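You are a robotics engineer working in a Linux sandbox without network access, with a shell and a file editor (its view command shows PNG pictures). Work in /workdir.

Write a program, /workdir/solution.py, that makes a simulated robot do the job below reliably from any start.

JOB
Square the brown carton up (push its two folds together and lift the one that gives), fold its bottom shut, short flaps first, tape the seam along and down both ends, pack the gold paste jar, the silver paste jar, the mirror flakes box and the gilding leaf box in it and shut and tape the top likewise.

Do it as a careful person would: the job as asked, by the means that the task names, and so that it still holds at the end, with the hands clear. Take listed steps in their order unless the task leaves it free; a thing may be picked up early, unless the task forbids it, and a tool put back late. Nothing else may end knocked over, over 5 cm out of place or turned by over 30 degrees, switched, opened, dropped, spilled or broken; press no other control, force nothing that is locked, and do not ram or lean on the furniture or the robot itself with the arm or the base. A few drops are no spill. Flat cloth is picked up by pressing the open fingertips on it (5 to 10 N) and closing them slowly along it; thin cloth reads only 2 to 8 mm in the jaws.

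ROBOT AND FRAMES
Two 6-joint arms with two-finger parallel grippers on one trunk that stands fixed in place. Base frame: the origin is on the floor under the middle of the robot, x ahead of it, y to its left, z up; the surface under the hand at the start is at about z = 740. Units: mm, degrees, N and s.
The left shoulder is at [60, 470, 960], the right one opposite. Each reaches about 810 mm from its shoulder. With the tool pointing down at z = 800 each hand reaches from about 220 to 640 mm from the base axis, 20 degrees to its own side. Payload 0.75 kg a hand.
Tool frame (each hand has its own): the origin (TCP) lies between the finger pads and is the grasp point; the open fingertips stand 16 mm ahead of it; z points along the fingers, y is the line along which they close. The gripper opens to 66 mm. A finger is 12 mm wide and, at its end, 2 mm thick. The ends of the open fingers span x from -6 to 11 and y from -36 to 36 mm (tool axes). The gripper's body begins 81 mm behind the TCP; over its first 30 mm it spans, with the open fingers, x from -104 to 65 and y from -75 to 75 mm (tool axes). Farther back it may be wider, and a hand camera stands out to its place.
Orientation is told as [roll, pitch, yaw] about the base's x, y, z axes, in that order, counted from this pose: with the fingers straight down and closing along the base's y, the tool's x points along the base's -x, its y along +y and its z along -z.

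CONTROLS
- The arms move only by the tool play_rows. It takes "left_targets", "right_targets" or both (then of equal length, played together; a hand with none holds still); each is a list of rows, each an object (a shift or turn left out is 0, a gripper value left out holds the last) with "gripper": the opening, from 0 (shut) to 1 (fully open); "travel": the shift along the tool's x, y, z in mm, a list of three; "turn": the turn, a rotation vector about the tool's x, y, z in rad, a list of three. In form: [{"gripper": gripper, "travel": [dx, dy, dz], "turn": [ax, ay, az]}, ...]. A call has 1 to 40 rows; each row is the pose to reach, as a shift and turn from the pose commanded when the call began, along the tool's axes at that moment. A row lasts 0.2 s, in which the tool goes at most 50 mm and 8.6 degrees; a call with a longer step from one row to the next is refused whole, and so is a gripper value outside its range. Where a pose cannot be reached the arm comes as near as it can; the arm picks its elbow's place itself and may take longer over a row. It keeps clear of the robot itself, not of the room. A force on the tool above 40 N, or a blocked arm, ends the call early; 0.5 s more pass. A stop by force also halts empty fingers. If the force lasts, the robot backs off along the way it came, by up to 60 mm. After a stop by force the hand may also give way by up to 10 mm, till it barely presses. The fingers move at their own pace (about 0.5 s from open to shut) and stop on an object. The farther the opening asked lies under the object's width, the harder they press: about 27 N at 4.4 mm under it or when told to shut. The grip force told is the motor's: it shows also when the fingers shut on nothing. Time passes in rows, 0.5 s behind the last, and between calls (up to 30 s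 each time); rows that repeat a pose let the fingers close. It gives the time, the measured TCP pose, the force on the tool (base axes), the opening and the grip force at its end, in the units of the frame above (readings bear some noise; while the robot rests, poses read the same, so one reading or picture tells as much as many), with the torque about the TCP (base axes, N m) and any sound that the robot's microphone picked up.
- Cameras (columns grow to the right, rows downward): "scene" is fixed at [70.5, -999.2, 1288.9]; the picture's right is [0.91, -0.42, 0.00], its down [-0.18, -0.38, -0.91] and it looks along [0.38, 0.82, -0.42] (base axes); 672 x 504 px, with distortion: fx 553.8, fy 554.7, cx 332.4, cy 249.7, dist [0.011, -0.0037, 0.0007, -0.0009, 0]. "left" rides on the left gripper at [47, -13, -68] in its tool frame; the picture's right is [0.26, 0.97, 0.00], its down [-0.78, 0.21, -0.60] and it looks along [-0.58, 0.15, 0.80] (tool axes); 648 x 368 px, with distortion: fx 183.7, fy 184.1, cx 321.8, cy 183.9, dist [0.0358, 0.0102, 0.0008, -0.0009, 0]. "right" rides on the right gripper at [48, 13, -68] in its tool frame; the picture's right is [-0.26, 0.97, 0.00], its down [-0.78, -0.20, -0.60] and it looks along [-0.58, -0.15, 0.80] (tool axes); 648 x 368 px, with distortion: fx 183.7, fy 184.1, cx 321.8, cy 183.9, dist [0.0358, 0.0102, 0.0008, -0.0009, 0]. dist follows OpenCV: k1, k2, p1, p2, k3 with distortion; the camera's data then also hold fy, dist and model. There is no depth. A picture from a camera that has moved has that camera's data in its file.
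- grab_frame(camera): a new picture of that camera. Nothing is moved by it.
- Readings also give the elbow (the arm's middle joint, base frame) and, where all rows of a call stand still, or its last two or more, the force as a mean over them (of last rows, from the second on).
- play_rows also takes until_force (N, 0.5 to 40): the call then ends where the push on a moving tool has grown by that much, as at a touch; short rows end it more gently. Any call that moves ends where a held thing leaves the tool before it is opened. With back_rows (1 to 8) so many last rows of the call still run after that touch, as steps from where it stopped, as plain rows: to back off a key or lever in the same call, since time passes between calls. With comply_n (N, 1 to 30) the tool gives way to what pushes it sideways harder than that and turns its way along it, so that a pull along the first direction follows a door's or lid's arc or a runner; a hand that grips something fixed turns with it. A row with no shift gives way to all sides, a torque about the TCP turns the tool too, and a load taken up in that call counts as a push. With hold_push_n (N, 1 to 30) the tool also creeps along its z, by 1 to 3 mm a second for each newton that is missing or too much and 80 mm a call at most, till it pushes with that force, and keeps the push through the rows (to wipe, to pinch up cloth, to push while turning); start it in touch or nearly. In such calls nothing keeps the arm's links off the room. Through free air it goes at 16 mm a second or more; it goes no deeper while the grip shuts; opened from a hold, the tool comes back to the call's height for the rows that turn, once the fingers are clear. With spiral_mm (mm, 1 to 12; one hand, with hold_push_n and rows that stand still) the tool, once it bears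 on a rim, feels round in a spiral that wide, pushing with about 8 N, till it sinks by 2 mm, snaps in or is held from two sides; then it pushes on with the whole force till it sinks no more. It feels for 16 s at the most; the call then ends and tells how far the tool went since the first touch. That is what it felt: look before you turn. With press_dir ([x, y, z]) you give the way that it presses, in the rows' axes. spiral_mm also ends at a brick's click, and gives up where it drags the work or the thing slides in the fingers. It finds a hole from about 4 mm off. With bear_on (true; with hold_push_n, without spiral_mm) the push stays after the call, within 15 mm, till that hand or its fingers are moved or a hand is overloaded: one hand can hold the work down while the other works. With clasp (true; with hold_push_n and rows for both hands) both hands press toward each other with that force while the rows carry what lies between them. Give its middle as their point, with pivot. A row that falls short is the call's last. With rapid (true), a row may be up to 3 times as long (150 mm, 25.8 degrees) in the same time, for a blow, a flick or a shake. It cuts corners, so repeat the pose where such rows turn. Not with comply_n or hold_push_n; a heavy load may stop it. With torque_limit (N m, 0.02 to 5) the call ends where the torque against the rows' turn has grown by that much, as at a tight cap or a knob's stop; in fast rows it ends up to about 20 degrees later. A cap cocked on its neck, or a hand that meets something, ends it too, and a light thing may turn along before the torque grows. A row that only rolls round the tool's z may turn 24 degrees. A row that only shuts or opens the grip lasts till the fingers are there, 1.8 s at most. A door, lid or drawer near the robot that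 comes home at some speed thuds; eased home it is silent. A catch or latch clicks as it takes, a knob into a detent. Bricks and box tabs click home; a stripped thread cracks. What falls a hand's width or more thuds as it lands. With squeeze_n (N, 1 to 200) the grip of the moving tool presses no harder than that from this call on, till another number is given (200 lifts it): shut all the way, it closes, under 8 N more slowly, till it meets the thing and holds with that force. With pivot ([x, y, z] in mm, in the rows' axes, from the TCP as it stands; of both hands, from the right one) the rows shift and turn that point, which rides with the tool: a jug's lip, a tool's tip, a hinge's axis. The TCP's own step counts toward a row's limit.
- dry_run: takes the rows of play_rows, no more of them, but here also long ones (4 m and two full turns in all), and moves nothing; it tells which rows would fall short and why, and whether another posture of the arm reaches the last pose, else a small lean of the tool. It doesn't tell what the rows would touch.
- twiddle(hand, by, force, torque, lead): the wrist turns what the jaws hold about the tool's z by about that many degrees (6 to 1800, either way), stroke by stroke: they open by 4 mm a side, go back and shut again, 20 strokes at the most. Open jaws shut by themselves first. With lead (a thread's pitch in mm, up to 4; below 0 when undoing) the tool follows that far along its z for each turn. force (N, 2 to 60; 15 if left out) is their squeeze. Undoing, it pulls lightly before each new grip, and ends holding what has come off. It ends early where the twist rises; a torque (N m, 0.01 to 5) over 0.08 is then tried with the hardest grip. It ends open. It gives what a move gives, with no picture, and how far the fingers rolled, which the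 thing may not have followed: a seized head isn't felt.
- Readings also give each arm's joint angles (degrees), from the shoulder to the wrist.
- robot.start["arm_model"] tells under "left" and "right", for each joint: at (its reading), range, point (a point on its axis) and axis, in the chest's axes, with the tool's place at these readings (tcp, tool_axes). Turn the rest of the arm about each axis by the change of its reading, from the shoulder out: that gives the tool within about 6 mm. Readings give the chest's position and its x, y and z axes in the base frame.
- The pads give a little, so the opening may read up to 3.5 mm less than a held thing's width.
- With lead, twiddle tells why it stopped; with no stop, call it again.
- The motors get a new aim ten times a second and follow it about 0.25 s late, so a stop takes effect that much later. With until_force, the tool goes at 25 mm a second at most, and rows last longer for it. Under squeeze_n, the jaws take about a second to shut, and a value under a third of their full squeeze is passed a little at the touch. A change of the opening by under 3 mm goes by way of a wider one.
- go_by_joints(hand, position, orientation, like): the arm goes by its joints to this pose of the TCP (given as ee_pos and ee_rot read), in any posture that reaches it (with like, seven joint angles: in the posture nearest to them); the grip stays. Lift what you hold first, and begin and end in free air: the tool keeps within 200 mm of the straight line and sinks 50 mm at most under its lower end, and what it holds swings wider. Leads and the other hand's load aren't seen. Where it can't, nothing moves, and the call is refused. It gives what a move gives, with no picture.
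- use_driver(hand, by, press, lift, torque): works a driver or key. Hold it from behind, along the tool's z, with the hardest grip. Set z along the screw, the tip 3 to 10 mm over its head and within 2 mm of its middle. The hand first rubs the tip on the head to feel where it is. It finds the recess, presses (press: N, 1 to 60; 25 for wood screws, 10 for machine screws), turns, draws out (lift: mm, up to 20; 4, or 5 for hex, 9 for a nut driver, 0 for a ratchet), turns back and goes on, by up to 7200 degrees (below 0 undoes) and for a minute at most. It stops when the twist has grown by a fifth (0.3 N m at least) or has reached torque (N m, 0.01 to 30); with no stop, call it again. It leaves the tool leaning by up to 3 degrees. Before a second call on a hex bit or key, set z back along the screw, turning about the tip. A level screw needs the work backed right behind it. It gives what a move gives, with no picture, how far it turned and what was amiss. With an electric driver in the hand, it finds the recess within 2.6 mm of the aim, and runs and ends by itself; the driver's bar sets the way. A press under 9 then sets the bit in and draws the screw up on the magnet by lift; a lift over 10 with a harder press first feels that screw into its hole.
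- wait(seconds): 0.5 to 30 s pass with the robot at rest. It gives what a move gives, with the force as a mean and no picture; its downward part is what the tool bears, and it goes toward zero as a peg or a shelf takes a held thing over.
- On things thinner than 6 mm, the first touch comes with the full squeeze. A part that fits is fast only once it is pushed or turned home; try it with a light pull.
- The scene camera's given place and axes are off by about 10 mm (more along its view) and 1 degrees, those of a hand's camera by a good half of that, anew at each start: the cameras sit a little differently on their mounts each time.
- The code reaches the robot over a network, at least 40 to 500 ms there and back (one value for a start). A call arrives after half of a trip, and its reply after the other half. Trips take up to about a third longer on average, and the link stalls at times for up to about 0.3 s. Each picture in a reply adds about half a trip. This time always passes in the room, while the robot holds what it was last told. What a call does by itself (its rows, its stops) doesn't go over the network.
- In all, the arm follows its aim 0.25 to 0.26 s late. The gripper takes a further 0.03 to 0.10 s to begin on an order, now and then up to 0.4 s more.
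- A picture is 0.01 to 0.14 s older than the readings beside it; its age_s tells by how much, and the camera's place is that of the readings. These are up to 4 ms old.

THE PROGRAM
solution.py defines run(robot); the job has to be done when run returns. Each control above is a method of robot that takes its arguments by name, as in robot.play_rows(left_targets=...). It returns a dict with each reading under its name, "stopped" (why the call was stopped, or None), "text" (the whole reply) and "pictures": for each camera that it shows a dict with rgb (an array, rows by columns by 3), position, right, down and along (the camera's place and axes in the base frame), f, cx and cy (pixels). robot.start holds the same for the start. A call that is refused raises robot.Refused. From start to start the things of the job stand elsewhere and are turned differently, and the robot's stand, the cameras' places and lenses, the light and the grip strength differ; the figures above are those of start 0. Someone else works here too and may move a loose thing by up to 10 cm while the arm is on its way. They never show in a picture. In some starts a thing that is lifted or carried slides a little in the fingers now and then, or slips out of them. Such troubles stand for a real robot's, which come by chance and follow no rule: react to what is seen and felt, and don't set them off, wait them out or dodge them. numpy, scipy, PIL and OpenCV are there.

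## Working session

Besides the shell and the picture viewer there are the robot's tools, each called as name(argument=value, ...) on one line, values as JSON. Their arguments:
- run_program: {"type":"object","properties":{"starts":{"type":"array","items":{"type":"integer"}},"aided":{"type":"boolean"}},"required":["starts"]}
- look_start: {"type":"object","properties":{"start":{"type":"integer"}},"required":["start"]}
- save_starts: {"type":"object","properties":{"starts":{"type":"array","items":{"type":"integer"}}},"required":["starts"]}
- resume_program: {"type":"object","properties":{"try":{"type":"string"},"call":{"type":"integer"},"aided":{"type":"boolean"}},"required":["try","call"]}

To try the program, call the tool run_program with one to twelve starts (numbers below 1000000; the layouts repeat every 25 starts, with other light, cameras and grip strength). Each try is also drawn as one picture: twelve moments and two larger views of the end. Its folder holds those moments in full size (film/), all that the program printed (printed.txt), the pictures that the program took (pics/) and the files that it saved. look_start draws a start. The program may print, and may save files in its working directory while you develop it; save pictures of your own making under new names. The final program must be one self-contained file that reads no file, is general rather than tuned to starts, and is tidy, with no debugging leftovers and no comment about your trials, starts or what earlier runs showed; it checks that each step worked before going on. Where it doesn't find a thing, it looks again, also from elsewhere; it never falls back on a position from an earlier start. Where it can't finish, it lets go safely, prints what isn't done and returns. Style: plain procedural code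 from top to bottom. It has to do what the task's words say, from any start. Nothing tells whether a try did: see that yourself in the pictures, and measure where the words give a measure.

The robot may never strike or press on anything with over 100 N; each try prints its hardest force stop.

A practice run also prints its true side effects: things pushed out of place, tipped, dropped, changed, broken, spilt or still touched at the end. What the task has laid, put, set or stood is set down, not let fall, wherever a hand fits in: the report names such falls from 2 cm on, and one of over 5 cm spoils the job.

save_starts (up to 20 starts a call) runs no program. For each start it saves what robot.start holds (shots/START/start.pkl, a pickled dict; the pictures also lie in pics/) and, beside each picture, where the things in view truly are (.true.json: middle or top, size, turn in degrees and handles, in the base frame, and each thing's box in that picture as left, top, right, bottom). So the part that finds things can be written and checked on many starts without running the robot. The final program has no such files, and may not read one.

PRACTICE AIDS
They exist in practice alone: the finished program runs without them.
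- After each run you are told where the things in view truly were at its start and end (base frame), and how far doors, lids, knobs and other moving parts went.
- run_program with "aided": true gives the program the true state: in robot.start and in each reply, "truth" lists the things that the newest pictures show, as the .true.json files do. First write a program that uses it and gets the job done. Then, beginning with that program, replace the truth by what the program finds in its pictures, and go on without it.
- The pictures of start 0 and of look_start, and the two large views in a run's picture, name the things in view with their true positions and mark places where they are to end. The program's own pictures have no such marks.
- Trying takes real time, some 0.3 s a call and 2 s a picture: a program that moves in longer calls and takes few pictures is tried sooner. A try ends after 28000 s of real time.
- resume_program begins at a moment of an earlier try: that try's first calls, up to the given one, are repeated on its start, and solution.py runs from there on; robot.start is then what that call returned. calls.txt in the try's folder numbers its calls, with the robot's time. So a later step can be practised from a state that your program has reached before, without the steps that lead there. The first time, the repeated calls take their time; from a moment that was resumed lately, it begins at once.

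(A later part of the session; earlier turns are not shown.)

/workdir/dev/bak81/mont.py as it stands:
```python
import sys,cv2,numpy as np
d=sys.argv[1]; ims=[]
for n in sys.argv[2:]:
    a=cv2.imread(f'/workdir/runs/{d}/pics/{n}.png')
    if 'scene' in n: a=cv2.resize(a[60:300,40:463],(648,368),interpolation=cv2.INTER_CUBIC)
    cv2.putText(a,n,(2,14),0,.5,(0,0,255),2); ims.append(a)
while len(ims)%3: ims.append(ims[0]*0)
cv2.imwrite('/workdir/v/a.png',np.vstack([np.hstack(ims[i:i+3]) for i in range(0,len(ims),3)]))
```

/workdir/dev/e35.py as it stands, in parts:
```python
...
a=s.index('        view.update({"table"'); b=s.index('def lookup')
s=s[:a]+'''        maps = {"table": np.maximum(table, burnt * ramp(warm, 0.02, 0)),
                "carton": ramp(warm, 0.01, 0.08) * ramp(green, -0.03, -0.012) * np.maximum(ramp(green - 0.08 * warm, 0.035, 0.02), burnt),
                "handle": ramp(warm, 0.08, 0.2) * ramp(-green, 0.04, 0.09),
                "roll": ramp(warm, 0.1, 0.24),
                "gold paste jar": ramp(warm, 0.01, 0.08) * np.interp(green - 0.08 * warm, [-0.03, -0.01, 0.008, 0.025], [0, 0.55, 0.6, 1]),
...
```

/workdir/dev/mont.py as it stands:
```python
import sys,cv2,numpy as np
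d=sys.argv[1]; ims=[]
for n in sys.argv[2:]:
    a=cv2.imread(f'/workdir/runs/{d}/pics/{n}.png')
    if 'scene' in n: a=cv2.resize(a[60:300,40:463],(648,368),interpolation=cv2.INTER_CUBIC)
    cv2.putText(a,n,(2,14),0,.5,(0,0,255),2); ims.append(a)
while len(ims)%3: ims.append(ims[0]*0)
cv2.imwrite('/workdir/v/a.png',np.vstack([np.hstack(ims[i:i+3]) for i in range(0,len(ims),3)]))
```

```bash
cd /workdir/dev && ls ../runs/081_start522/pics | grep png | sort -n | awk -F_ '$1>=225&&$1<=262' | xargs; python3 mont.py 081_start522 312_right 316_scene 262_scene; cp ../v/a.png ../v/b.png; python3 mont.py 081_start523 341_left 353_left 358_left; python3 -c "
import cv2,numpy as np
cv2.imwrite('/workdir/v/a.png',np.vstack([cv2.imread('/workdir/v/b.png'),cv2.imread('/workdir/v/a.png')]))"; grep -h -B3 -A6 "STOPPED" ../runs/077_start431/trace.txt | grep -i "gun\|clear" | cut -c1-150
```

```text
225_scene.png 228_left.png 229_right.png 230_scene.png 234_left.png 235_right.png 260_left.png 261_right.png 262_scene.png
#507 876s tape>lay_tape:1990 L[310 370 1030]e[0 0 0]F[5 -2 1]w0.0 q113 C[366 -28 -12 90 47 0] B:,,,90 T:90,,90,90 gun[3 2 -3][4 -1 -6] roller[-158 0 5
#508 880s tape>put_gun_back:1878 R[335 -307 1081]e[1 1 0]F[6 4 -2]w22.2 q126 C[366 -28 -12 90 47 0] B:,,,90 T:90,,90,90 gun[3 2 -2][3 -1 -6] roller[39
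#509 888s tape>put_gun_back:1879 R[327 -634 821]e[4 0 2]F[2 -1 2]w0.0 q145 C[0 0 0 0 0 0] B:,,, T:90,,90, gun[15 -1 -65][0 -8 5] roller[296 -524 -67] 
>> #510 STOPPED tape>put_gun_back:1880 stopped in row 1 (right hand): the held thing left the tool; the commanded pose is now the measured one
>> #510 JOINTS tape>put_gun_back:1880 right [-53 9 145 78 36 44] [-54 15 145 88 35 32]
#510 888s tape>put_gun_back:1880 R[325 -633 820]e[2 1 28]F[-1 -1 0]w0.0 q145 C[0 0 0 0 0 0] B:,,, T:90,,90, gun[16 -2 -63][-1 -8 6] roller[296 -524 -6
>> #511 JOINTS tape>put_gun_back:1880 right [-53 9 145 78 36 44] [-54 15 145 88 35 32]
#511 889s tape>put_gun_back:1880 C[0 0 0 0 0 0] B:,,, T:90,,90, gun[16 -2 -63][-1 -8 6] roller[296 -524 -67]  
#512 890s tape>put_gun_back:1880 C[0 0 0 0 0 0] B:,,, T:90,,90, gun[16 -3 -63][-1 -8 6] roller[296 -524 -67]  
>> TROUBLE Trouble('stopped in row 1 (right hand): the held thing left the tool; the commanded pose is now the measured one') [('tape_seam', 1999), ('
```

View /workdir/v/a.png

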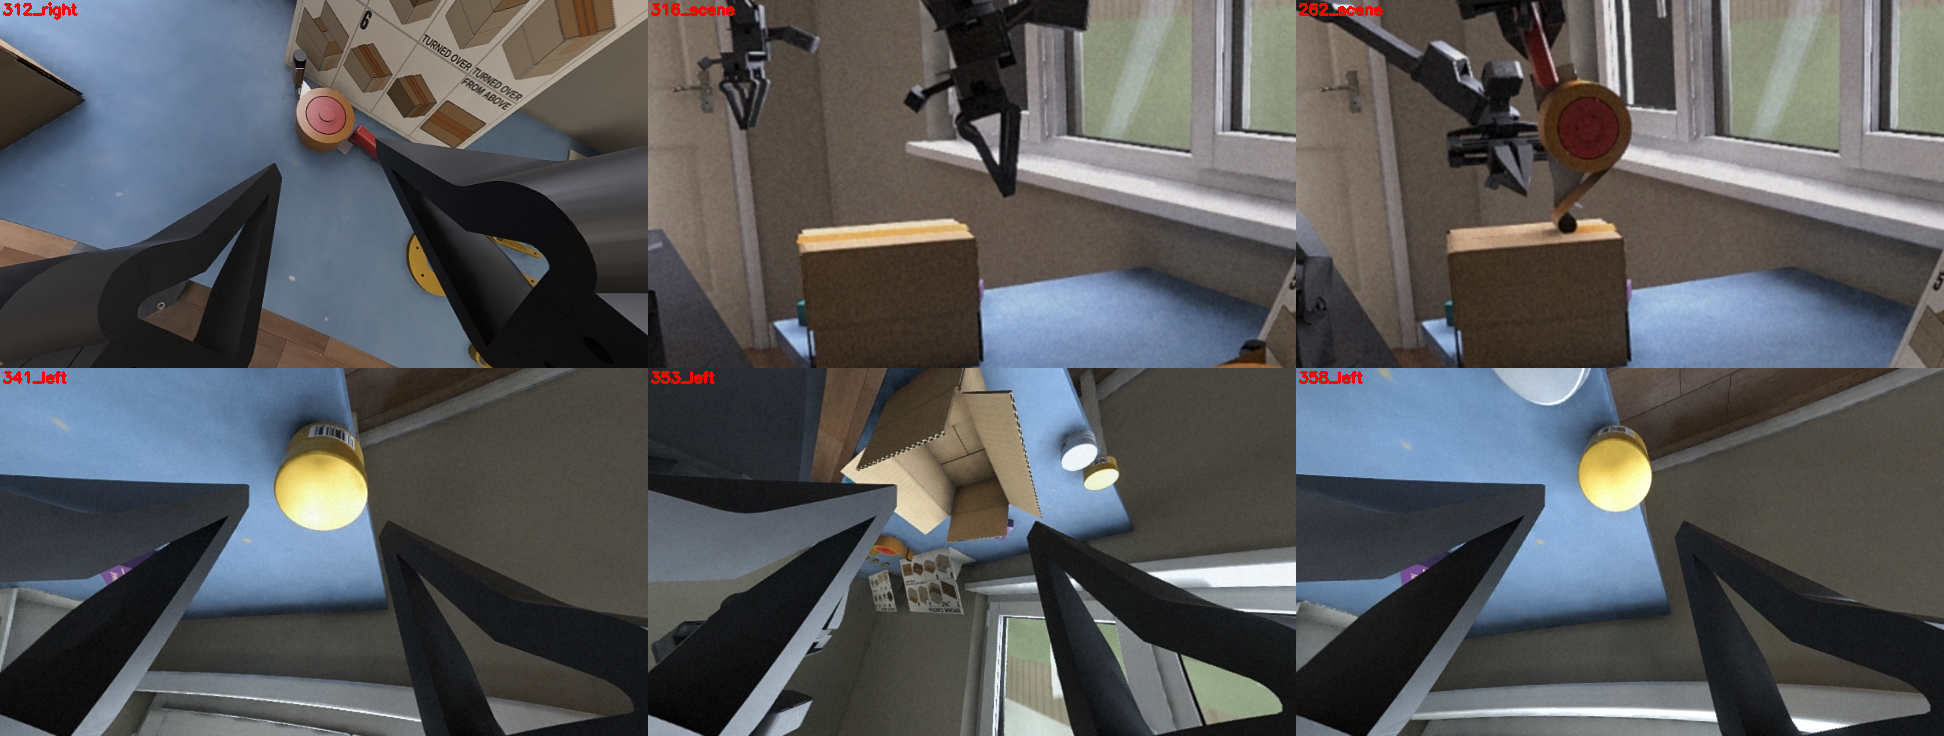

